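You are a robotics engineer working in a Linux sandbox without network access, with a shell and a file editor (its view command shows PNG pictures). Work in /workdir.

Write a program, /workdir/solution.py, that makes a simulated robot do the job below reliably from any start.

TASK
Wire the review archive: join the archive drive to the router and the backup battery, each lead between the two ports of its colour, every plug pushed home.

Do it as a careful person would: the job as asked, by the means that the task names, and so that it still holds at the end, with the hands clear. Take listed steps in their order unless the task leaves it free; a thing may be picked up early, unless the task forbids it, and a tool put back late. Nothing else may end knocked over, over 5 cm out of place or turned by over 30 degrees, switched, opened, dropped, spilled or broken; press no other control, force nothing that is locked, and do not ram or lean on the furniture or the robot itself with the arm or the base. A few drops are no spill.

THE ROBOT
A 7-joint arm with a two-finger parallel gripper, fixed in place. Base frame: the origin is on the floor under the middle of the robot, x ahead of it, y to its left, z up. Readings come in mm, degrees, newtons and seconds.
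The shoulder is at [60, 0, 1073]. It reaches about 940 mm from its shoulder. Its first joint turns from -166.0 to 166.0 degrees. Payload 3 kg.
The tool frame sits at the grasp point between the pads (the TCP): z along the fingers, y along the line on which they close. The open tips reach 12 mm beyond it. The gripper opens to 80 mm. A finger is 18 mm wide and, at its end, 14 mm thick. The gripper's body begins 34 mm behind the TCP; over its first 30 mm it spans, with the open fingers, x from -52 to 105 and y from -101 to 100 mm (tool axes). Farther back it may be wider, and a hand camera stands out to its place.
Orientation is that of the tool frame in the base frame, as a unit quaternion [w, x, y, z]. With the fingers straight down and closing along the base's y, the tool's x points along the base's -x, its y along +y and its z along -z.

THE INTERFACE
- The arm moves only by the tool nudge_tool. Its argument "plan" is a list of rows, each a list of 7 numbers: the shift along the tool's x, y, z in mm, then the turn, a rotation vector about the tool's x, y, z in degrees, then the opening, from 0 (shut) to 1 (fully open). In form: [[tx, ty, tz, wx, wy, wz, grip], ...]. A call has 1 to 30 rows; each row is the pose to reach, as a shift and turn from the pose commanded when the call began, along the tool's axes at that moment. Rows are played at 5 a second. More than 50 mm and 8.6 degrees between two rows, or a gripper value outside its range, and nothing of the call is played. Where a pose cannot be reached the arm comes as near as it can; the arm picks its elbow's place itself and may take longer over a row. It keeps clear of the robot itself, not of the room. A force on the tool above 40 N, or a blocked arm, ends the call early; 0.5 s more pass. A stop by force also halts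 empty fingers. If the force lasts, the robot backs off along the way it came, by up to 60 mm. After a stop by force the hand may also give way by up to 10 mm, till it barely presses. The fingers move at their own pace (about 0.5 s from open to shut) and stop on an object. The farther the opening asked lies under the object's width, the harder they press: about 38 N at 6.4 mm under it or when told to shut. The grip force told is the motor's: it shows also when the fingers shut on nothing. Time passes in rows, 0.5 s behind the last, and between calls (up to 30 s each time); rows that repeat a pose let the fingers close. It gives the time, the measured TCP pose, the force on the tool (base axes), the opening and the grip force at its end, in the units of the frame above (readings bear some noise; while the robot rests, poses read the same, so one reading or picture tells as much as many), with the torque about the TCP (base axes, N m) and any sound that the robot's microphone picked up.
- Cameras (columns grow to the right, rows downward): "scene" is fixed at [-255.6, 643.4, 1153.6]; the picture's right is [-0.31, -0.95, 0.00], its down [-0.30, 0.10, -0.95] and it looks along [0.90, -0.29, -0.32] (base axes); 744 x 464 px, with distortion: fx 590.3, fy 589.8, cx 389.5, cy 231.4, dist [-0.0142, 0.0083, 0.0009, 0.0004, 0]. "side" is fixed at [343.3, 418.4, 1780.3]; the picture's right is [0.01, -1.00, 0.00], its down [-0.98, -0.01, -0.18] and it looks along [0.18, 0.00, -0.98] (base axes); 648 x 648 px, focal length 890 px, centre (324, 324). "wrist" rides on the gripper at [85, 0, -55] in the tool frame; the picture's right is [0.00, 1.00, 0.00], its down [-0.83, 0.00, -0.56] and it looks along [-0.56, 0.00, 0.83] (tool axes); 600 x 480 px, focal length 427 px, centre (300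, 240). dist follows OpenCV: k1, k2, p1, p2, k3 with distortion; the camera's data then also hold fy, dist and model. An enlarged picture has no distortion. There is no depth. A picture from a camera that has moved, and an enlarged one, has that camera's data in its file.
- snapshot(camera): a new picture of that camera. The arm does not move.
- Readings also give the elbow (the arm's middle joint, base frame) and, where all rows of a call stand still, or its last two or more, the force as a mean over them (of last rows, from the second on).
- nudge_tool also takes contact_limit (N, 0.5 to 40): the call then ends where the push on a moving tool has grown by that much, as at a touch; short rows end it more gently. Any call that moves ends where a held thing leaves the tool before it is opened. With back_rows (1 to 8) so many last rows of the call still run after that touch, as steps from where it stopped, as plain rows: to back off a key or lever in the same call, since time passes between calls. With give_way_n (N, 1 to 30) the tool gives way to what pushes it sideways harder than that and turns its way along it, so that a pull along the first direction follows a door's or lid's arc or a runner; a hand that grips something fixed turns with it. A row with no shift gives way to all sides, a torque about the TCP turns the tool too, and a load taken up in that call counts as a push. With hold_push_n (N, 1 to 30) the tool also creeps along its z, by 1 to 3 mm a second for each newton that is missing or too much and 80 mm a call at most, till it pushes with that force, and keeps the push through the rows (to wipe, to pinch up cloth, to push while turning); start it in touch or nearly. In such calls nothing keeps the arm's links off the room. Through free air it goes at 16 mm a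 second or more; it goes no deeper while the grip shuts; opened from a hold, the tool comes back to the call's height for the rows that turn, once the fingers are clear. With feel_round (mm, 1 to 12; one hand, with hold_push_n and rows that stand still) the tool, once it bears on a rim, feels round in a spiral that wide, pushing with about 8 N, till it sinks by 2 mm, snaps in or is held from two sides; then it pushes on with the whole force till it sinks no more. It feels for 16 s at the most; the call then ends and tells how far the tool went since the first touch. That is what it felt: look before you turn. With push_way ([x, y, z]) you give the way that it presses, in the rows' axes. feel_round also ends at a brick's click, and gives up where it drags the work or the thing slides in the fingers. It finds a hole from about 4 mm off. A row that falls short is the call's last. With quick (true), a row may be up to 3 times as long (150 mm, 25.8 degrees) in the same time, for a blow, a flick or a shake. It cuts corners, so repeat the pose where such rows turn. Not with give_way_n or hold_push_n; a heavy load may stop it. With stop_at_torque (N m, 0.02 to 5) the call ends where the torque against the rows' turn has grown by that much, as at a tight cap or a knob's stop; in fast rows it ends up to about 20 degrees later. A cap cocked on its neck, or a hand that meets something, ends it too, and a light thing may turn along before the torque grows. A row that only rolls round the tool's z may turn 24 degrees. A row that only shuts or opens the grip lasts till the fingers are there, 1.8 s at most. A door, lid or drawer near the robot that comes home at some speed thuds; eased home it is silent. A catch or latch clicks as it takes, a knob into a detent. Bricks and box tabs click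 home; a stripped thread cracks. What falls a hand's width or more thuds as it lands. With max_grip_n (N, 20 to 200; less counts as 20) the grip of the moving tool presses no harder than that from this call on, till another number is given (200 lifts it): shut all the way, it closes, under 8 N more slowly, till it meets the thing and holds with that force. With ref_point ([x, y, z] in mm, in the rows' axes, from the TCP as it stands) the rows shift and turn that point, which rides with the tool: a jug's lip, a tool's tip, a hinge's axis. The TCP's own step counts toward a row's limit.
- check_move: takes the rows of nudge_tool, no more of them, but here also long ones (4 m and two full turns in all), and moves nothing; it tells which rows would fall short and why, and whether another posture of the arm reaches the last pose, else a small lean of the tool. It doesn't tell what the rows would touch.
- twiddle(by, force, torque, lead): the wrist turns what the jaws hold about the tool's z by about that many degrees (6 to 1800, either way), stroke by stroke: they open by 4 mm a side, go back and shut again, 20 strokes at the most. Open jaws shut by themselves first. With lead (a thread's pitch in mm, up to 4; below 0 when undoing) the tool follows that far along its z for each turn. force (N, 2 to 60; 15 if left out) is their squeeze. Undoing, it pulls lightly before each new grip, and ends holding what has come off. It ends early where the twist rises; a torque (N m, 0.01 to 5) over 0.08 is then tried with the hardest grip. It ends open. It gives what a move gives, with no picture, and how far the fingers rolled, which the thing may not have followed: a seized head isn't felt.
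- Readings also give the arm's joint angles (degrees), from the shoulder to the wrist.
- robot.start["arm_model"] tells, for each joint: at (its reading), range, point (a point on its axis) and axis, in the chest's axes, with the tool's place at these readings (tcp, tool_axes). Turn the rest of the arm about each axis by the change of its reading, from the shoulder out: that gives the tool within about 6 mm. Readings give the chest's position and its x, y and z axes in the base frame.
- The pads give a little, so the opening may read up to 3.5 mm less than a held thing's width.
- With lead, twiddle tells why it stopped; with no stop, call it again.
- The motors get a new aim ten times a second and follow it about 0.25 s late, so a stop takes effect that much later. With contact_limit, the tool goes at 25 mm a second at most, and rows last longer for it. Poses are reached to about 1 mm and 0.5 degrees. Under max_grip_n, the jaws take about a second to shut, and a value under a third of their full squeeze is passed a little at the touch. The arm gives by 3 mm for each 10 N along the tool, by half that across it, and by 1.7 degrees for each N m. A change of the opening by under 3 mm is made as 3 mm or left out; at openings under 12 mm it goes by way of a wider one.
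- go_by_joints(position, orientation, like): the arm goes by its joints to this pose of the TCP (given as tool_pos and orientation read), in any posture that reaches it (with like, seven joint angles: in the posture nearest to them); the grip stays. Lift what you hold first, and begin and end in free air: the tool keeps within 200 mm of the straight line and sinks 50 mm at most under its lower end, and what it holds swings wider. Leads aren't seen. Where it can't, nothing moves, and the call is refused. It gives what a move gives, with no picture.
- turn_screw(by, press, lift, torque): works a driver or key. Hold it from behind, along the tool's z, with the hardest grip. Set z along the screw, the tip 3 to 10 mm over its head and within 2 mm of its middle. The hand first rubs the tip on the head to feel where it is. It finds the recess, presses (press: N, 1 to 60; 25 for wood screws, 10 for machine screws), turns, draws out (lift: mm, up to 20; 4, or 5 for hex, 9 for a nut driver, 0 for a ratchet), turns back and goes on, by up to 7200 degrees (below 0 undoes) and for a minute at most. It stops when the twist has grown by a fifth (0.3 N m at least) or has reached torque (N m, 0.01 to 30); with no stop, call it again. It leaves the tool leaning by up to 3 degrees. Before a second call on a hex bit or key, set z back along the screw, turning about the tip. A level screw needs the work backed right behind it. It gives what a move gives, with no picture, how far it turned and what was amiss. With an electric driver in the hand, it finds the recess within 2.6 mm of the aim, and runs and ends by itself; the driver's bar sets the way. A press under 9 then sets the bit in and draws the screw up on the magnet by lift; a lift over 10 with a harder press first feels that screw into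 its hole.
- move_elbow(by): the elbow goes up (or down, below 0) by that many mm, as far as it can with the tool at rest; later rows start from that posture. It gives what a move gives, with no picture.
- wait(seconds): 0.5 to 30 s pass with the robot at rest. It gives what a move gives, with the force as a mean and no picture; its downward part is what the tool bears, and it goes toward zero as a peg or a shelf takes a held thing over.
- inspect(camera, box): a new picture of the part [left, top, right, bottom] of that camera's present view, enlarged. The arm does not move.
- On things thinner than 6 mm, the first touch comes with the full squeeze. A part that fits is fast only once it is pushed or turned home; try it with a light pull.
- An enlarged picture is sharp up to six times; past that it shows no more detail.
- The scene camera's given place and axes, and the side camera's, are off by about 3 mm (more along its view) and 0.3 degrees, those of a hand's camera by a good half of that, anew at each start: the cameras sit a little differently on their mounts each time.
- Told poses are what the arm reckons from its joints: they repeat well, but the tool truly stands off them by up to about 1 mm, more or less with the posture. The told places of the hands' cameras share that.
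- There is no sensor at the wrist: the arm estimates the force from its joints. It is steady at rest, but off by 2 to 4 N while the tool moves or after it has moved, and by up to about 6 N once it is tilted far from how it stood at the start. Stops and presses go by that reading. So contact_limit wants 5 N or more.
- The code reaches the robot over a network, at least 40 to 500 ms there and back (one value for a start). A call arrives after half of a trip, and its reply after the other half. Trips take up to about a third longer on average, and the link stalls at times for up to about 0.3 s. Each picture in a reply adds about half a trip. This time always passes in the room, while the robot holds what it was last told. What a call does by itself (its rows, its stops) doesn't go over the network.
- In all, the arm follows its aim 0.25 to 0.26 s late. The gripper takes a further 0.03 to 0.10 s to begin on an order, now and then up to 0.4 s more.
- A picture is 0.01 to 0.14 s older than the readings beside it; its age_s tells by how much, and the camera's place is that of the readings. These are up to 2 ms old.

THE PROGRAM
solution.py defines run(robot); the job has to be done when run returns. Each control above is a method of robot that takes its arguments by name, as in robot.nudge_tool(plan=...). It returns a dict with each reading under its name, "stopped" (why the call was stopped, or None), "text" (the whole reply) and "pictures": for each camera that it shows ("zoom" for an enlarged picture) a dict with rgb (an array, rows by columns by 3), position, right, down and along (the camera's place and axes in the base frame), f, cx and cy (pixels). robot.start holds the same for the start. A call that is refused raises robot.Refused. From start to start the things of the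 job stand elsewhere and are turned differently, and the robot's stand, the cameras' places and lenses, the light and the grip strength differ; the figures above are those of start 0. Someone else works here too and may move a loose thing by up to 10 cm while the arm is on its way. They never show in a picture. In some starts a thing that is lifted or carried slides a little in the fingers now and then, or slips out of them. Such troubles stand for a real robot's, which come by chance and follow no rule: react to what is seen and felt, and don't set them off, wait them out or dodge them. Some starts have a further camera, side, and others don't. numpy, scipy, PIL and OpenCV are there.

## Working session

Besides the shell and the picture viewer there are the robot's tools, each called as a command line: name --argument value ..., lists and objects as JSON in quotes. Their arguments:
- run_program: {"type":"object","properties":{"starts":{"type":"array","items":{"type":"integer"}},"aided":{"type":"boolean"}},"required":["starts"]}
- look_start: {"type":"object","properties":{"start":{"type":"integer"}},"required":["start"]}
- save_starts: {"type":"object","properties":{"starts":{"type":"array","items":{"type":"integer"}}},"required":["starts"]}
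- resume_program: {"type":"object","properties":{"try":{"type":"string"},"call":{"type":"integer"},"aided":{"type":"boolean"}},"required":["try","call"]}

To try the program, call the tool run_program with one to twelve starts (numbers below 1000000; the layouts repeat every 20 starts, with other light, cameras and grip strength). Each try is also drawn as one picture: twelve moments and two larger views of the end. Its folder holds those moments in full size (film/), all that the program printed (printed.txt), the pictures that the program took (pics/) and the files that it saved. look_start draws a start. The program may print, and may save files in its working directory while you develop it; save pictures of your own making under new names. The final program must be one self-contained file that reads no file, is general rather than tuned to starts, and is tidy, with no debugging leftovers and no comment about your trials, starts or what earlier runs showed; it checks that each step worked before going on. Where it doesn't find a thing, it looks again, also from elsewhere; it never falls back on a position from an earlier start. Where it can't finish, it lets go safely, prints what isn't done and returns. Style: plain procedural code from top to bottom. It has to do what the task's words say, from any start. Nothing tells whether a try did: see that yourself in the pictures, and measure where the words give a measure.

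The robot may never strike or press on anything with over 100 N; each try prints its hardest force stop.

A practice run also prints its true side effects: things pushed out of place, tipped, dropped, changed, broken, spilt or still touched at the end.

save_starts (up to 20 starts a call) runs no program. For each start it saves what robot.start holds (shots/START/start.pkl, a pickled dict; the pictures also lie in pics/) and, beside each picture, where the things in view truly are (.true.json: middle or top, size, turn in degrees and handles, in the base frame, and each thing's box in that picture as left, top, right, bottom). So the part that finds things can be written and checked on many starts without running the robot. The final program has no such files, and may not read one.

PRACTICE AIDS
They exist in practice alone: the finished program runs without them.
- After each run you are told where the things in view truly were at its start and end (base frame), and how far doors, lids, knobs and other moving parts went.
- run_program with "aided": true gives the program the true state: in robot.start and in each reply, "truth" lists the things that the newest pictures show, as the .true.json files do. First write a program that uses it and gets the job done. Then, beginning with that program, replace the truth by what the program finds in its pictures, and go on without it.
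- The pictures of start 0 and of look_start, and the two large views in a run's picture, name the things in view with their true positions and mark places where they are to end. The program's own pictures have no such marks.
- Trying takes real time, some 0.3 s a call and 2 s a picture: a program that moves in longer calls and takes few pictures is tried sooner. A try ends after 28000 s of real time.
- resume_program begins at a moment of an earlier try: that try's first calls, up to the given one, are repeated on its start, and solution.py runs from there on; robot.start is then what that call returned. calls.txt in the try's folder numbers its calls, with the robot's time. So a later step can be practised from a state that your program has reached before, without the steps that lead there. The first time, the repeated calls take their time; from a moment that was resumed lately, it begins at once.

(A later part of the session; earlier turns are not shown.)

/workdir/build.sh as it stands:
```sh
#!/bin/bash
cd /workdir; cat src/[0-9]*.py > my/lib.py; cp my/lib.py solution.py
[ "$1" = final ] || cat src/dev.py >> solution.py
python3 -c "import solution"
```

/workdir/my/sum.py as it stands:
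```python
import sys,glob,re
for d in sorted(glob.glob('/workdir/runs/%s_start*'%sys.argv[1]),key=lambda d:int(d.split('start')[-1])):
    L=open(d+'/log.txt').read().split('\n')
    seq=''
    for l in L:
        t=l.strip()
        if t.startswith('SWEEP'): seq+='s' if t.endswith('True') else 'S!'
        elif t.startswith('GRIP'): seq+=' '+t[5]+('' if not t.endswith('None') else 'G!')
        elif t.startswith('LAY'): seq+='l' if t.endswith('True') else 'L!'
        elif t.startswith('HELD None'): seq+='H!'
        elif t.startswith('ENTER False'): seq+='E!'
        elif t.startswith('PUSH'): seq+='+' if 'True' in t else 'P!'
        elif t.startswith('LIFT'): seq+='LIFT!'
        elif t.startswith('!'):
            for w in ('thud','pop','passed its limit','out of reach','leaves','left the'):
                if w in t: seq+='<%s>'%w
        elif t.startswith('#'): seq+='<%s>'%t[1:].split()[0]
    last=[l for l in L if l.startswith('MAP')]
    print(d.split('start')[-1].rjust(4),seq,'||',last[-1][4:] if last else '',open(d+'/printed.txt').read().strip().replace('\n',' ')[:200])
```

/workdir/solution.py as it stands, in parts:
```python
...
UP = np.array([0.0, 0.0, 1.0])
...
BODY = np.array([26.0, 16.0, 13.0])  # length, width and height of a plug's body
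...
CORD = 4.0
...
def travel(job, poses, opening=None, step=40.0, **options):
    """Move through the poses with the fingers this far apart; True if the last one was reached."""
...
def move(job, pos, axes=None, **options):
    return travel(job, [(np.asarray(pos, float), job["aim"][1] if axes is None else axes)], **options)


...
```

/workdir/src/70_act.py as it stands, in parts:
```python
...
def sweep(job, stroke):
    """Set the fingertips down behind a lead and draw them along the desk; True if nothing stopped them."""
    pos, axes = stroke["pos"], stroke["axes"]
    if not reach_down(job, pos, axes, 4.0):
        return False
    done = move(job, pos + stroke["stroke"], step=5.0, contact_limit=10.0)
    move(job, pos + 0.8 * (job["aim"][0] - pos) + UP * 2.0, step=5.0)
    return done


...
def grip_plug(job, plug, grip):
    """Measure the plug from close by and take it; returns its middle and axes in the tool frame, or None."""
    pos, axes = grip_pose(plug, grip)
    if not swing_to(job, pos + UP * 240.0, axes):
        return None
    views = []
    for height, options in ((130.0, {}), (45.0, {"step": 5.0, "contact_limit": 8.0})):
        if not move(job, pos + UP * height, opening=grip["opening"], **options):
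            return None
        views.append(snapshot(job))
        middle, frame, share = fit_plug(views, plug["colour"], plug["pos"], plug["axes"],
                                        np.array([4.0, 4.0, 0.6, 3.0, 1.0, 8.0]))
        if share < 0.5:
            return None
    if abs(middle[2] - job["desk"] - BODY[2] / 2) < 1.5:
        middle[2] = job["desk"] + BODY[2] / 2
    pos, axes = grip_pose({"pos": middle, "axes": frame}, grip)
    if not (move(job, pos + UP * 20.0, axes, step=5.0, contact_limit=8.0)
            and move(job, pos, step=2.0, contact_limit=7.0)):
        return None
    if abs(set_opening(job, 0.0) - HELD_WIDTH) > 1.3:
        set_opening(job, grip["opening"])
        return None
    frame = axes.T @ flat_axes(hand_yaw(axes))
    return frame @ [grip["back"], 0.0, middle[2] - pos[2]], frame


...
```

```bash
cd /workdir && python3 my/sum.py 034 | cut -c1-200; grep -h -B1 'SWEEP.*False' runs/034_*/log.txt | cut -c1-170; grep -v '^     fit' runs/034_start3016/log.txt | grep -v snap | sed -n '14,80p' | cut -c1-150
```

```text
3003  rls gls bls b+ b+ g+ g+ r+ r+ || 14 t=861  | in: b-2.7 b0.3 g0.2 r1.6 g0.6 r0.6 
3006  rls gls blss b+ g+ g+ r+ b+ r+ || 15 t=792  | in: b0.4 b-0.1 g0.6 r1.3 g-4.0 r-1.7 
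3013 s rl rls bls b+ b+ g+s g+ r+ r+ || 15 t=716  | in: b-1.4 b1.3 g0.4 r1.8 g0.4 r1.8 
3016  rl rls<out of reach> blss b+ b+ g+<out of reach>S!<out of reach>S!<out of reach>S! r+ r+<TUG>s g+ || 22 t=990  | in: b-2.7 b1.3 g1.8 r1.6 g-1.1 r2.1 
3018 ss rl rlS!s bls b+ b+ g+ g+ r+ r+ || 16 t=774  | in: b-3.8 b1.9 g2.0 r2.5 g2.6 r1.8 
     ! (280,54,20) t=578 F [1.2, 0.0, -0.4] op 3.9 None ['out of reach, approached as far as the arm can: row 7 (row 7: joint 6 at its end (1 is at the shoulder); short']
  SWEEP (280,25,18) tilt 37 to (280,80,18) False
--
     ! (284,57,21) t=616 F [-0.9, 0.1, 1.9] op 3.9 None ['out of reach, approached as far as the arm can: row 3 (row 3: joint 6 at its end (1 is at the shoulder); short']
  SWEEP (283,48,18) tilt 37 to (283,85,18) False
--
     ! (284,56,19) t=654 F [0.3, 0.0, 1.7] op 3.9 None ['out of reach, approached as far as the arm can: row 2 (row 2: joint 6 at its end (1 is at the shoulder); short']
  SWEEP (284,52,18) tilt 37 to (284,89,18) False
--
     ! (-165,51,16) t=254 F [-1.6, -0.4, 2.1] op 3.8 stopped in row 7: the force on the tool changed by as much a []
  SWEEP (-165,24,15) tilt 37 to (-165,123,15) False
     ! (-249,110,82) t=209 F [1.8, 0.5, 0.3] op 3.9 None ["out of reach, approached as far as the arm can: row 7 (row 7: the arm would meet the robot'
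MAP 5 t=234 b(-249,142,6)110 b(76,46,6)-77 g(-5,72,6)86 g(365,10,6)-69 r(262,211,6)-85 r(-118,216,6)86 | in: 
  GRIP b(-249,142,6)110 [15.0, 2.2, 6.0, 34.0] op 15.0 [-3.3 -0.  10.8] pitch 15.0
  LAY (-409,160,0) 103 True
MAP 6 t=287 b(-410,161,6)102 b(-83,74,6)-73 g(-5,72,6)86 g(365,10,6)-73 r(262,211,6)-85 r(-117,215,6)86 | in: 
  SWEEP (-92,50,18) tilt 37 to (-92,99,18) True
MAP 7 t=323 b(-411,161,6)102 b(-76,115,6)-89 g(-5,72,6)86 g(365,10,6)-73 r(261,211,6)-89 r(-118,216,6)86 | in: 
  SWEEP (3,52,18) tilt 37 to (3,107,18) True
MAP 8 t=359 b(-411,161,6)106 b(-76,114,6)-89 g(0,124,6)102 g(362,11,6)-73 r(262,211,6)-85 r(-118,216,6)90 | in: 
  GRIP b(-76,114,6)-89 [15.0, 2.2, 6.0, 34.40763195643671] op 15.0 [-3.3  0.  10.8] pitch 15.0
  HELD [-3.6 -0.4  9.7] pitch 15.4 op 15.0
  ENTER True gap 7.7 off [ 0.2 -0.1]
  PUSH True (-60,21,56) F 4 t=408
MAP 9 t=429 b(-304,160,6)82 g(0,125,6)102 g(362,11,6)-73 r(-117,216,6)86 r(261,211,6)-89 | in: b1.7
  GRIP b(-304,160,6)82 [15.0, 2.2, 6.0, 34.0] op 15.0 [-3.3  0.  10.8] pitch 15.0
  HELD [-3.3 -0.6 10.9] pitch 15.3 op 15.0
  ENTER True gap 6.4 off [0.5 0.3]
  PUSH True (-171,20,58) F 5 t=478
MAP 10 t=495 g(0,125,6)102 g(363,11,6)-73 r(261,211,6)-85 r(-118,215,6)86 | in: b-2.8 b1.3
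  GRIP g(0,125,6)102 [15.0, 2.2, 6.0, 34.0] op 15.0 [-3.3 -0.  10.8] pitch 15.0
  HELD [-3.2 -1.  11.1] pitch 16.0 op 15.0
  ENTER True gap 7.1 off [-0.5  0.1]
  PUSH True (0,21,58) F 3 t=543
MAP 11 t=560 g(287,54,6)-57 r(262,211,6)-89 r(-117,216,6)86 | in: b-1.7 b1.5 g2.0
     ! (280,54,20) t=578 F [1.2, 0.0, -0.4] op 3.9 None ['out of reach, approached as far as the arm can: row 7 (row 7: joint 6 at its end (1 is at th
  SWEEP (280,25,18) tilt 37 to (280,80,18) False
MAP 12 t=598 g(291,76,6)-65 r(262,211,6)-89 r(-117,216,6)90 | in: b-3.0 b0.9 g1.5
     ! (284,57,21) t=616 F [-0.9, 0.1, 1.9] op 3.9 None ['out of reach, approached as far as the arm can: row 3 (row 3: joint 6 at its end (1 is at th
  SWEEP (283,48,18) tilt 37 to (283,85,18) False
MAP 13 t=636 g(292,80,6)-65 r(261,211,6)-89 r(-117,216,6)86 | in: b-1.0 b1.7 g2.0
     ! (284,56,19) t=654 F [0.3, 0.0, 1.7] op 3.9 None ['out of reach, approached as far as the arm can: row 2 (row 2: joint 6 at its end (1 is at the
  SWEEP (284,52,18) tilt 37 to (284,89,18) False
MAP 14 t=674 g(292,80,6)-69 r(262,211,6)-85 r(-117,216,6)86 | in: b-3.5 b1.4 g1.8
  GRIP r(262,211,6)-85 [15.0, 2.2, 6.0, 34.0] op 15.0 [-3.3 -0.  10.8] pitch 15.0
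  HELD [-3.4 -0.5 10.6] pitch 15.4 op 15.0
  ENTER True gap 4.2 off [0.  0.8]
  PUSH True (239,21,58) F 4 t=721
MAP 15 t=739 g(292,80,6)-65 r(-35,211,6)94 | in: b-3.4 b1.3 g1.9 r2.4
  GRIP r(-35,211,6)94 [15.0, 2.2, 6.0, 34.0] op 15.0 [-3.3  0.  10.8] pitch 15.0
  HELD [-3.9 -0.6  8.8] pitch 15.4 op 15.1
  ENTER True gap 6.6 off [0.2 0.4]
  PUSH True (58,20,56) F 5 t=792
MAP 16 t=810 g(292,80,6)-65 | in: b-3.3 b0.9 g1.6 r0.8 r1.2
MAP 17 t=819 g(292,81,6)-65 | in: b1.5 b1.7 g2.8 r2.6 r2.0
MAP 18 t=829 g(292,81,6)-65 | in: b-0.8 b0.8 g1.7 r1.2 r1.9
MAP 19 t=838 g(292,80,6)-69 | in: b-2.7 b1.4 g2.1 r1.8 r1.9
     ! (132,156,81) t=860 F [6.1, 1.2, -1.2] op 2.7 stopped in row 4: the force on the tool changed by as much a []
  #TUG (156,132,13) to (91,200,80) False
     ! (133,154,81) t=869 F [5.5, 6.0, -2.5] op 21.1 stopped in row 5: the force on the tool changed by as much a []
MAP 20 t=889 g(266,99,6)-61 | in: b-2.9 b1.3 g1.7 r1.7 r2.5
  SWEEP (149,115,15) tilt 37 to (149,139,15) True
MAP 21 t=925 g(265,102,6)-57 | in: b-3.0 b1.8 g1.8 r2.3 r-3.6
  GRIP g(265,102,6)-57 [15.0, 2.2, 6.0, 26.0] op 15.0 [-3.3  0.  10.8] pitch 15.0
  HELD [-3.7 -0.4  9.3] pitch 15.2 op 15.0
  ENTER True gap 6.2 off [0.6 0.4]
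  PUSH True (169,19,57) F 5 t=971
MAP 22 t=990  | in: b-2.7 b1.3 g1.8 r1.6 g-1.1 r2.1
```

View /workdir/runs/034_start3016/film.png

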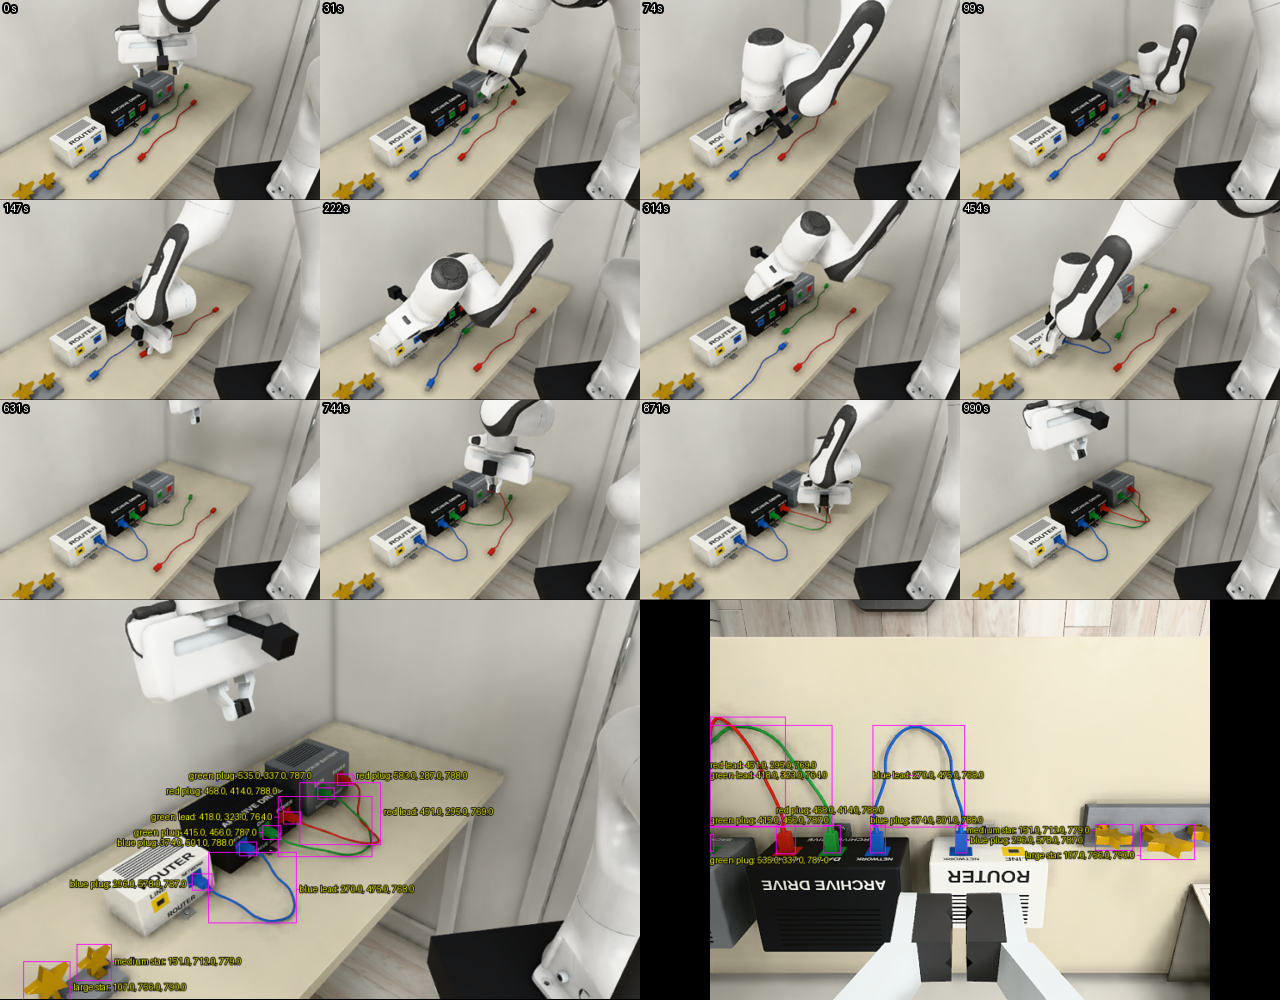

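```bash
cd /workdir && ./build.sh && grep -n "leaning, 2.0" solution.py && rm -rf runs/032_*/pics runs/034_*/pics
```

```text
755:    for stances, margin in ((upright, 4.0), (leaning, 2.0)):
```

run_program --starts '[3018,4018,5018,4003,4006,4016,4000,4011]'

```text
start 3018: the program ran to its end; ended at 698 s after 373 calls; force stops 0; side effects: none; picture: runs/035_start3018/film.png
truly, at the start (base frame, mm): blue lead middle [415.0, 563.0, 743.0]; blue plug middle [287.0, 679.0, 746.0], turned 48.0 degrees; blue plug middle [544.0, 449.0, 746.0], turned -132.0 degrees; green lead middle [506.0, 368.0, 743.0]; green plug middle [336.0, 455.0, 746.0], turned 62.0 degrees; green plug middle [674.0, 278.0, 746.0], turned -118.0 degrees; red lead middle [435.0, 438.0, 743.0]; red plug middle [264.0, 523.0, 746.0], turned 63.0 degrees; red plug middle [604.0, 349.0, 746.0], turned -117.0 degrees
truly, at the end (base frame, mm): blue lead middle [305.0, 580.0, 773.0]; blue plug middle [331.0, 684.0, 789.0], turned -44.0 degrees; blue plug middle [408.0, 606.0, 788.0], turned -44.0 degrees; green lead middle [446.0, 435.0, 765.0]; green plug middle [450.0, 562.0, 788.0], turned -43.0 degrees; green plug middle [570.0, 442.0, 788.0], turned -44.0 degrees; red lead middle [490.0, 391.0, 768.0]; red plug middle [493.0, 521.0, 789.0], turned -44.0 degrees; red plug middle [620.0, 393.0, 788.0], turned -45.0 degrees; medium star middle [186.0, 818.0, 779.0], turned -45.0 degrees; large star middle [142.0, 862.0, 790.0], turned -45.0 degrees

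start 4018: the program ran to its end; ended at 750 s after 402 calls; force stops 0; side effects: none; picture: runs/035_start4018/film.png
truly, at the start (base frame, mm): blue lead middle [415.0, 563.0, 743.0]; blue plug middle [287.0, 679.0, 746.0], turned 48.0 degrees; blue plug middle [545.0, 449.0, 746.0], turned -132.0 degrees; green lead middle [506.0, 368.0, 743.0]; green plug middle [336.0, 455.0, 746.0], turned 62.0 degrees; green plug middle [674.0, 278.0, 746.0], turned -118.0 degrees; red lead middle [435.0, 438.0, 743.0]; red plug middle [264.0, 523.0, 746.0], turned 63.0 degrees; red plug middle [604.0, 349.0, 746.0], turned -117.0 degrees
truly, at the end (base frame, mm): blue lead middle [305.0, 581.0, 770.0]; blue plug middle [331.0, 685.0, 788.0], turned -45.0 degrees; blue plug middle [409.0, 606.0, 788.0], turned -44.0 degrees; green lead middle [445.0, 435.0, 764.0]; green plug middle [450.0, 563.0, 787.0], turned -44.0 degrees; green plug middle [570.0, 443.0, 788.0], turned -45.0 degrees; red lead middle [489.0, 391.0, 766.0]; red plug middle [493.0, 520.0, 788.0], turned -45.0 degrees; red plug middle [619.0, 393.0, 788.0], turned -46.0 degrees; medium star middle [186.0, 818.0, 779.0], turned -45.0 degrees; large star middle [142.0, 862.0, 790.0], turned -45.0 degrees

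start 5018: the program ran to its end; ended at 757 s after 381 calls; force stops 0; side effects: none; picture: runs/035_start5018/film.png
truly, at the start (base frame, mm): blue lead middle [415.0, 563.0, 743.0]; blue plug middle [287.0, 679.0, 746.0], turned 48.0 degrees; blue plug middle [545.0, 449.0, 746.0], turned -132.0 degrees; green lead middle [506.0, 368.0, 743.0]; green plug middle [336.0, 455.0, 746.0], turned 62.0 degrees; green plug middle [674.0, 278.0, 746.0], turned -118.0 degrees; red lead middle [435.0, 438.0, 743.0]; red plug middle [264.0, 523.0, 746.0], turned 63.0 degrees; red plug middle [604.0, 349.0, 746.0], turned -117.0 degrees
truly, at the end (base frame, mm): blue lead middle [305.0, 581.0, 770.0]; blue plug middle [331.0, 684.0, 788.0], turned -44.0 degrees; blue plug middle [409.0, 607.0, 788.0], turned -45.0 degrees; green lead middle [445.0, 436.0, 765.0]; green plug middle [450.0, 563.0, 788.0], turned -44.0 degrees; green plug middle [570.0, 443.0, 788.0], turned -45.0 degrees; red lead middle [489.0, 392.0, 766.0]; red plug middle [493.0, 521.0, 788.0], turned -45.0 degrees; red plug middle [619.0, 393.0, 787.0], turned -46.0 degrees; medium star middle [186.0, 818.0, 779.0], turned -45.0 degrees; large star middle [142.0, 862.0, 790.0], turned -45.0 degrees

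start 4003: the program ran to its end; ended at 725 s after 368 calls; force stops 0; side effects: none; picture: runs/035_start4003/film.png
truly, at the start (base frame, mm): blue lead middle [454.0, 547.0, 743.0]; blue plug middle [347.0, 683.0, 746.0], turned 39.0 degrees; blue plug middle [563.0, 414.0, 746.0], turned -141.0 degrees; green lead middle [595.0, 437.0, 743.0]; green plug middle [450.0, 561.0, 746.0], turned 49.0 degrees; green plug middle [738.0, 312.0, 746.0], turned -131.0 degrees; red lead middle [491.0, 389.0, 743.0]; red plug middle [382.0, 545.0, 746.0], turned 34.0 degrees; red plug middle [598.0, 230.0, 746.0], turned -146.0 degrees; medium star middle [292.0, 783.0, 779.0], turned -45.0 degrees
truly, at the end (base frame, mm): blue lead middle [411.0, 546.0, 768.0]; blue plug middle [437.0, 649.0, 788.0], turned -45.0 degrees; blue plug middle [515.0, 572.0, 788.0], turned -45.0 degrees; green lead middle [551.0, 401.0, 764.0]; green plug middle [556.0, 528.0, 788.0], turned -45.0 degrees; green plug middle [676.0, 408.0, 788.0], turned -45.0 degrees; red lead middle [596.0, 356.0, 766.0]; red plug middle [598.0, 485.0, 787.0], turned -45.0 degrees; red plug middle [726.0, 358.0, 788.0], turned -45.0 degrees; medium star middle [292.0, 783.0, 779.0], turned -45.0 degrees; large star middle [248.0, 827.0, 790.0], turned -45.0 degrees

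start 4006: the program ran to its end; ended at 722 s after 375 calls; force stops 0; side effects: none; picture: runs/035_start4006/film.png
truly, at the start (base frame, mm): blue lead middle [463.0, 519.0, 743.0]; blue plug middle [330.0, 628.0, 746.0], turned 54.0 degrees; blue plug middle [584.0, 396.0, 746.0], turned -139.0 degrees; green lead middle [635.0, 398.0, 743.0]; green plug middle [514.0, 546.0, 746.0], turned 39.0 degrees; green plug middle [753.0, 249.0, 746.0], turned -141.0 degrees; red lead middle [400.0, 452.0, 743.0]; red plug middle [255.0, 576.0, 746.0], turned 49.0 degrees; red plug middle [543.0, 326.0, 746.0], turned -131.0 degrees
truly, at the end (base frame, mm): blue lead middle [447.0, 510.0, 768.0]; blue plug middle [472.0, 614.0, 787.0], turned -44.0 degrees; blue plug middle [550.0, 536.0, 788.0], turned -44.0 degrees; green lead middle [586.0, 364.0, 764.0]; green plug middle [591.0, 491.0, 787.0], turned -44.0 degrees; green plug middle [712.0, 372.0, 787.0], turned -45.0 degrees; red lead middle [631.0, 321.0, 766.0]; red plug middle [634.0, 450.0, 788.0], turned -45.0 degrees; red plug middle [761.0, 323.0, 788.0], turned -46.0 degrees; medium star middle [327.0, 747.0, 779.0], turned -45.0 degrees; large star middle [284.0, 791.0, 790.0], turned -45.0 degrees

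start 4016: the program ran to its end; ended at 708 s after 386 calls; force stops 0; side effects: none; picture: runs/035_start4016/film.png
truly, at the start (base frame, mm): blue lead middle [318.0, 485.0, 743.0]; blue plug middle [186.0, 595.0, 746.0], turned 51.0 degrees; blue plug middle [452.0, 376.0, 746.0], turned -129.0 degrees; green lead middle [515.0, 300.0, 743.0]; green plug middle [369.0, 421.0, 746.0], turned 44.0 degrees; green plug middle [677.0, 202.0, 746.0], turned -117.0 degrees; red lead middle [387.0, 322.0, 743.0]; red plug middle [240.0, 444.0, 746.0], turned 50.0 degrees; red plug middle [533.0, 199.0, 746.0], turned -130.0 degrees
truly, at the end (base frame, mm): blue lead middle [270.0, 475.0, 768.0]; blue plug middle [296.0, 579.0, 787.0], turned -45.0 degrees; blue plug middle [373.0, 500.0, 788.0], turned -45.0 degrees; green lead middle [409.0, 330.0, 764.0]; green plug middle [415.0, 457.0, 788.0], turned -45.0 degrees; green plug middle [534.0, 336.0, 787.0], turned -46.0 degrees; red lead middle [454.0, 285.0, 766.0]; red plug middle [457.0, 415.0, 787.0], turned -45.0 degrees; red plug middle [584.0, 287.0, 787.0], turned -45.0 degrees; medium star middle [151.0, 712.0, 779.0], turned -45.0 degrees; large star middle [107.0, 756.0, 790.0], turned -45.0 degrees

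start 4000: the program ran to its end; ended at 724 s after 335 calls; force stops 1, the hardest at 40 N; side effects: none; picture: runs/035_start4000/film.png
truly, at the start (base frame, mm): blue lead middle [477.0, 531.0, 743.0]; blue plug middle [382.0, 676.0, 746.0], turned 34.0 degrees; blue plug middle [573.0, 388.0, 746.0], turned -146.0 degrees; green lead middle [688.0, 327.0, 743.0]; green plug middle [564.0, 472.0, 746.0], turned 40.0 degrees; green plug middle [809.0, 180.0, 746.0], turned -140.0 degrees; red lead middle [440.0, 383.0, 743.0]; red plug middle [300.0, 513.0, 746.0], turned 47.0 degrees; red plug middle [577.0, 251.0, 746.0], turned -133.0 degrees
truly, at the end (base frame, mm): blue lead middle [447.0, 510.0, 768.0]; blue plug middle [472.0, 614.0, 787.0], turned -45.0 degrees; blue plug middle [550.0, 536.0, 788.0], turned -45.0 degrees; green lead middle [586.0, 365.0, 764.0]; green plug middle [591.0, 492.0, 787.0], turned -45.0 degrees; green plug middle [712.0, 372.0, 788.0], turned -45.0 degrees; red lead middle [631.0, 321.0, 766.0]; red plug middle [634.0, 450.0, 788.0], turned -45.0 degrees; red plug middle [761.0, 323.0, 787.0], turned -45.0 degrees; medium star middle [327.0, 747.0, 779.0], turned -45.0 degrees; large star middle [284.0, 791.0, 790.0], turned -45.0 degrees

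start 4011: the program ran to its end; ended at 719 s after 334 calls; force stops 0; side effects: none; picture: runs/035_start4011/film.png
truly, at the start (base frame, mm): blue lead middle [320.0, 439.0, 743.0]; blue plug middle [189.0, 551.0, 746.0], turned 48.0 degrees; blue plug middle [458.0, 336.0, 746.0], turned -128.0 degrees; green lead middle [480.0, 312.0, 743.0]; green plug middle [314.0, 406.0, 746.0], turned 59.0 degrees; green plug middle [647.0, 220.0, 746.0], turned -119.0 degrees; red lead middle [201.0, 457.0, 743.0]; red plug middle [117.0, 629.0, 746.0], turned 20.0 degrees; red plug middle [288.0, 287.0, 746.0], turned -154.0 degrees
truly, at the end (base frame, mm): blue lead middle [234.0, 510.0, 769.0]; blue plug middle [261.0, 614.0, 788.0], turned -45.0 degrees; blue plug middle [338.0, 535.0, 788.0], turned -44.0 degrees; green lead middle [374.0, 365.0, 765.0]; green plug middle [379.0, 493.0, 788.0], turned -45.0 degrees; green plug middle [500.0, 372.0, 788.0], turned -45.0 degrees; red lead middle [419.0, 320.0, 767.0]; red plug middle [422.0, 450.0, 788.0], turned -45.0 degrees; red plug middle [548.0, 322.0, 788.0], turned -45.0 degrees; medium star middle [115.0, 747.0, 779.0], turned -45.0 degrees; large star middle [72.0, 791.0, 790.0], turned -45.0 degrees
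```

```bash
cd /workdir; python3 my/sum.py 035 | cut -c1-200; grep -B6 -A4 'passed its limit' runs/035_start4000/log.txt | cut -c1-200; grep -h -B2 'SWEEP.*False' runs/035_*/log.txt | cut -c1-170; grep -h 'tilt 37' runs/035_*/log.txt; grep -h -B4 -A4 'ENTER False' runs/033_start3016/log.txt | cut -c1-200;  grep -h -B4 'GRIP.*None' runs/033_start3011/log.txt | cut -c1-200
```

```text
3018 s rl rG! rls bl b+ b+ g+ g+ r+ r+ || 14 t=698  | in: b-4.3 b1.4 g1.3 r0.6 g1.6 r2.1 
4000  rl<passed its limit>s bls b+ b+ g+ g+ r+ r+ || 12 t=723  | in: b1.2 b1.0 g0.5 r0.3 g2.0 r1.8 
4003  rls gls bls b+ b+ g+ g+ r+ r+ || 14 t=725  | in: b0.9 b0.0 g0.7 r0.6 g2.3 r2.3 
4006  rls gls blss b+ g+ g+ r+ b+ r+ || 15 t=722  | in: b1.7 b1.4 g2.1 r0.5 g-1.0 r0.2 
4011 s rls bl b+ b+ g+s g+ r+ r+ || 13 t=718  | in: b1.4 b2.5 g1.0 r1.5 g0.8 r0.5 
4016  rl rls blss b+ b+ g+s g+ r+ r+ || 15 t=708  | in: b-3.8 b3.5 g1.7 r0.1 g0.1 r0.9 
4018 s rl rlsss bls b+ b+ g+ g+ r+ r+ || 16 t=750  | in: b-2.1 b1.6 g1.9 r0.6 g-1.2 r1.9 
5018 s rl rlsss bls b+ b+ g+ g+ r+ r+ || 16 t=756  | in: b1.3 b0.6 g1.1 r0.5 g0.8 r1.3 
mount [ 2.14 -0.72  2.4   0.2  -0.07  0.19] desk 740.8 yaw 45.0 z [788.7, 788.6, 789.0, 789.0, 789.0, 788.7, 788.6] y [-0.2, -0.2, 0.1, 0.3, 0.3, -0.0, -0.2]
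MAP 2 t=95 b(57,100,6)-101 b(-275,32,6)78 g(373,81,6)-93 g(-4,48,6)82 r(159,194,6)-85 r(-220,205,6)90 | in: 
     fit 2 [ 1.5 -0.9 -1. ] [-1.2 -1.1 -3.8] 0.88
  GRIP r(159,194,6)-85 [15.0, 2.2, 6.0, 34.0] op 15.1 [-3.3 -0.  10.8] pitch 15.0
  LAY (169,214,0) -91 True
MAP 3 t=147 b(-275,32,6)78 b(57,100,6)-97 g(-4,48,6)82 g(374,81,6)-93 r(170,213,6)-89 r(-208,202,6)86 | in: 
     ! (-160,134,14) t=168 F [-0.6, 0.0, 1.8] op 4.2 stopped in row 4: the force on the tool passed its limit at  []
  SWEEP (-161,39,15) tilt 21 to (-161,140,15) True
MAP 4 t=187 b(-277,116,6)70 b(53,102,6)-77 g(373,81,6)-93 g(-4,48,6)82 r(171,213,6)-89 r(-208,202,6)86 | in: 
     fit 2 [ 1.7  0.1 -0.1] [ 0.1 -0.4  0.4] 0.85
  GRIP b(-277,116,6)70 [23.0, 2.2, 6.0, 34.0] op 15.1 [-1.5  0.  11.8] pitch 23.0
     fit 2 [ 0.3 -1.9  1.5] [ 1.6 -1.6  0.9] 0.87
  GRIP g(4,129,6)110 [15.0, 2.2, 6.0, 34.0] op 15.0 [-3.3  0.  10.8] pitch 15.0
     fit 1 [ 0.  -0.2  1.7] [ 0.2 -0.  -0.1] 0.91
  HELD [-3.8 -0.2  9.2] pitch 15.0 op 15.1
  ENTER False gap 7.8 off [1.5 0.4]
     fit 1 [ 0.  -0.7  2.1] [ 0.2 -1.8 -0.3] 0.91
  HELD [-3.9 -0.7  8.8] pitch 13.2 op 15.0
  ENTER True gap 6.6 off [ 0.4 -0.7]
     ! (-1,20,56) t=543 F [-24.3, -23.4, 0.9] op 15.0 None ['heard: snap']
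  SWEEP (-271,77,16) tilt 8 to (-271,102,16) True
MAP 3 t=131 b(163,68,6)-80 b(-172,107,6)91 g(16,119,6)103 g(379,16,6)-72 r(-283,119,6)79 r(80,222,6)-108 | in: 
     fit 2 [ 1.8  1.1 -2.9] [-0.3 -3.5 -0.1] 0.85
     ! (-279,121,14) t=147 F [2.1, -1.5, 3.0] op 34.1 stopped in row 10: the force on the tool changed by as much  []
  GRIP r(-283,119,6)79 [15.0, 2.2, 6.0, 34.0] op 34.1 None
```

```bash
cd /workdir && grep -n "" runs/035_start4000/calls.txt | awk -F: '$1>88 && $1<104' | cut -c1-330; ls runs/035_start4000/film | head -20
```

```text
89:89 176.9 s nudge_tool
90:90 178.0 s nudge_tool
91:91 180.7 s go_by_joints
92:92 181.0 s snapshot
93:93 183.7 s go_by_joints
94:94 184.0 s snapshot
95:95 186.9 s go_by_joints
96:96 187.3 s snapshot
97:97 191.1 s go_by_joints
98:98 192.5 s nudge_tool
99:99 192.9 s snapshot
100:100 197.4 s nudge_tool
101:101 197.7 s snapshot
102:102 200.1 s nudge_tool
103:103 203.0 s nudge_tool
00_0s.png
01_19s.png
02_58s.png
03_89s.png
04_119s.png
05_153s.png
06_231s.png
07_287s.png
08_361s.png
09_447s.png
10_620s.png
11_724s.png
```

```bash
cd /workdir && grep -h -B4 -A3 'GRIP.*None' runs/035_start3018/log.txt | cut -c1-200; grep -h 'fit 2' runs/03[2-5]_*/log.txt | tr -d '[]' | awk '{print $5}' | sort -n | uniq -c | awk '{printf "%s:%s ",$2,$1}'; echo; for d in runs/03[35]_*; do echo -n "$(basename $d) "; grep -h 'fit 2' $d/log.txt | tr -d '[]' | awk '{printf "%s ",$5}'; grep ^mount $d/log.txt | tail -1 | cut -c1-60; done
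```

```text
  LAY (279,214,0) -96 True
MAP 4 t=154 b(-197,46,6)90 b(141,27,6)-85 g(355,77,6)-57 g(-4,169,6)102 r(277,215,6)-97 r(-95,161,6)90 | in: 
     fit 2 [-3.1  1.7 -1.9] [-0.4 -3.5  0.9] 0.82
     ! (-85,162,14) t=168 F [0.6, 1.3, 3.0] op 33.9 stopped in row 10: the force on the tool changed by as much  []
  GRIP r(-95,161,6)90 [15.0, 2.2, 6.0, 34.0] op 33.9 None
MAP 5 t=186 b(141,26,6)-85 b(-196,46,6)94 g(-4,169,6)102 g(355,76,6)-57 r(278,214,6)-97 r(-94,161,6)90 | in: 
     fit 2 [-3.6  1.4 -1.4] [-1.1 -2.5  1. ] 0.85
  GRIP r(-94,161,6)90 [15.0, 2.2, 6.0, 34.0] op 15.0 [-3.3 -0.  10.8] pitch 15.0
-3.:1 -2.9:1 -2.8:1 -2.6:1 -2.4:1 -2.2:1 -2.1:5 -2.:1 -1.9:2 -1.8:1 -1.7:3 -1.6:5 -1.5:5 -1.4:5 -1.3:6 -1.2:8 -1.1:13 -1.:13 -0.9:13 -0.8:12 -0.7:22 -0.6:23 -0.5:25 -0.4:18 -0.3:26 -0.2:18 -0.1:24 -0.:4 0.:11 0.1:16 0.2:5 0.3:6 0.4:5 0.5:7 0.6:2 0.7:2 0.8:2 0.9:1 1.:2 1.1:4 1.2:3 1.3:1 1.4:5 1.5:1 1.6:1 1.7:1 1.8:4 2.3:1 2.4:2 
033_start123466 -0.2 0.1 1.2 0.4 -0.3 1.2 0.4 1.1 -0.3 mount [-0.69  0.26 -1.05  0.06 -0.13  0.08] desk 739.9 yaw 4
033_start3011 -2.9 -2.2 -2.1 -1.6 -2.1 -2.6 -1.4 -1.6 -3. mount [-1.15 -2.31  3.49 -0.31  0.05  0.1 ] desk 740.0 yaw 4
033_start3012 -0.6 -0.7 -0.1 0.1 0.2 -0.6 -0.3 -1.4 -0.4 mount [ 1.25  1.84  0.15  0.13 -0.02  0.1 ] desk 740.7 yaw 4
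033_start3013 -0.4 -0.4 0.1 0.1 0.1 -0.7 -0.3 -0.1 -0.2 mount [-0.08 -0.69 -1.82 -0.15  0.   -0.2 ] desk 740.3 yaw 0
033_start3014 -0.3 -0.5 0.1 -0.2 0.3 0. -0.4 -0.3 0.2 mount [ 0.82 -0.08 -3.86 -0.1  -0.01  0.05] desk 740.9 yaw 4
033_start3015 -0.5 -1. -1.1 0.3 -0.3 0.5 -0.7 -0.1 -0.4 -1.1 mount [ 1.23  0.87 -2.97 -0.06  0.01 -0.13] desk 740.7 yaw 4
033_start3016 1. 1.4 1.4 1. 1.8 1.5 1.1 1.1 0.9 mount [ 0.21  3.86 -2.63  0.57 -0.09  0.05] desk 740.9 yaw 4
033_start3017 0.5 -0.1 -0.4 0.8 -0.3 0.3 0.4 0. -1.2 mount [ 0.4   1.61 -4.45  0.09  0.09 -0.  ] desk 739.4 yaw 4
033_start3018 -0. -2.1 -1.6 -0.6 -2. -0.2 mount [-0.76 -0.38 -3.12 -0.24  0.24 -0.47] desk 741.2 yaw 4
033_start3019 -0.1 -0.7 -1. -1.1 -0.7 -0.6 -0.2 -0.7 mount [ 0.51 -2.04 -3.4  -0.05  0.01 -0.09] desk 739.6 yaw 4
033_start41524 -1.1 -0.8 0.1 -1.1 -0.5 -1. -0.5 -1.7 -0.2 -0.6 -0.3 -0.3 -1.1 mount [ 0.01  1.26  1.66 -0.02  0.04 -0.22] desk 740.5 yaw 4
033_start77742 -0.9 -0.1 -1.1 -0.2 -0.6 0.2 -0.1 -1.1 0. -0.1 -0.9 mount [-1.25 -0.41 -0.27 -0.13 -0.05  0.05] desk 740.2 yaw 4
035_start3018 -0.4 -1.9 -1.4 0.1 -1.3 -0.6 -1.5 -2.1 -0.1 -1.4 mount [-0.31 -0.51 -3.64 -0.22  0.3  -0.47] desk 741.4 yaw 4
035_start4000 -1. -0.1 0.3 -0.3 -0.1 -1. -0.4 -1.2 mount [ 2.14 -0.72  2.4   0.2  -0.07  0.19] desk 740.8 yaw 4
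035_start4003 -1.5 -0.4 -0.5 -0.3 0.5 0.1 -0.2 -0.6 0.6 mount [ 0.19 -0.64  1.75 -0.08  0.21  0.03] desk 740.2 yaw 4
035_start4006 -0.6 -0.5 1.2 -0.1 -0.9 -0.3 -0.2 0.7 0.4 mount [ 0.37 -1.48 -5.32  0.03  0.14 -0.13] desk 740.3 yaw 4
035_start4011 -0.8 -0.3 0. -0.5 -1.3 -0.6 -0.3 -0.9 mount [-1.56  1.85  1.01 -0.11  0.05 -0.09] desk 740.3 yaw 4
035_start4016 0.5 -0.5 0.5 0.6 0.7 -0.8 -0.8 -0.4 -0. mount [ 0.92  2.94 -1.59  0.24 -0.16 -0.22] desk 740.2 yaw 4
035_start4018 -0.1 -0.6 0. 0.5 0.3 0.5 -0.4 0. -0.1 mount [ 1.6   2.2   1.48 -0.09 -0.21 -0.2 ] desk 740.3 yaw 4
035_start5018 -0.1 -0.8 -1.1 -0.5 0. -0.5 -0.1 -1.1 -0.5 mount [ 0.55 -0.01  2.39 -0.01  0.07  0.12] desk 740.3 yaw 4
```

```bash
cd /workdir && python3 - <<'EOF'
def sub(f,a,b):
    s=open(f).read(); assert s.count(a)==1,(f,a,s.count(a)); open(f,'w').write(s.replace(a,b))
sub('src/70_act.py','''    if abs(middle[2] - job["desk"] - BODY[2] / 2) < 1.5:
''','''    if middle[2] < job["desk"] + BODY[2] / 2 + 0.7 * CORD:  # too low to be lying on a cord
''')
sub('src/70_act.py','''    move(job, pos + 0.8 * (job["aim"][0] - pos) + UP * 2.0, step=5.0)
''','''    end = job["aim"][0] + UP * 3.0
    travel(job, [(end, axes), (end - 0.2 * (job["aim"][0] - pos), axes)], step=5.0, contact_limit=8.0)
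''')
EOF
./build.sh; sed -n 1,45p solution.py; rm -rf runs/033_*/pics
```

```text
"""Wire the review archive: plug each lead into the two ports of its colour.

Lengths are in mm, angles in degrees, places in the base frame. The ports are measured once with
the hand camera. Then, plug by plug: map the desk from above, choose a plug, grip it, measure how
it sits in the fingers, push it home and check the seat.
"""
from collections import Counter
from itertools import product

import cv2
import numpy as np
from scipy.optimize import least_squares
from scipy.spatial.transform import Rotation

UP = np.array([0.0, 0.0, 1.0])
SHOULDER = np.array([60.0, 0.0, 1073.0])
CAMERA = np.array([85.0, 0.0, -55.0])  # the hand camera in the tool frame
MOUNT_SLACK = np.array([1.5, 1.5, 2.5, 0.2, 0.2, 0.2])  # how far it may sit off, along and about its axes
ROLLS = (-190.0, 105.0)             # how far the wrist is turned at the most
FINGER_LEAD = 13.0                  # how far the leaning hand stands out ahead of the TCP
GIVE = 0.24                         # mm by which the arm gives to each newton
LIFTS = (0.0, 12.0, 24.0, 36.0, 48.0)  # heights at which the hand's way down is checked
LEADS = ("blue", "green", "red")

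LABEL = np.array([30.0, 26.0])      # width and height of a port's coloured square
PORT_HEIGHT = 48.0                  # middle of a port above the desk
DESK_DEPTH = 250.0                  # from the devices' fronts to the desk's edge
DESK_REACH = 520.0                  # how far along the desk leads are looked for
WALLS = 560.0                       # how far along the desk the hand may go
ARCH = 170.0                        # how far out a connected lead arches
OUTER_LANE = 215.0                  # a lead that lies this far out is clear of the arches
BOX_HEIGHT = 96.0                   # the tallest of the devices
BODY = np.array([26.0, 16.0, 13.0])  # length, width and height of a plug's body
BODY_ROUNDING = 1.5
HELD_WIDTH = 15.1                   # the opening that is read with a plug in the fingers
TIP_DROP = 0.6                      # a held plug's tip rides this far under the measured line of its body
NOSE_UP = (2.5, 5.0, 0.0)           # a plug's pitch, try by try; the push tips it down
HOME_GAP = 4.5                      # a plug that shows farther out of its port than this is not home
CORD = 4.0
TIP = {"blue": 13.0, "green": 9.0, "red": 10.0}


# ---------------------------------------------------------------- geometry

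def unit(v):
```

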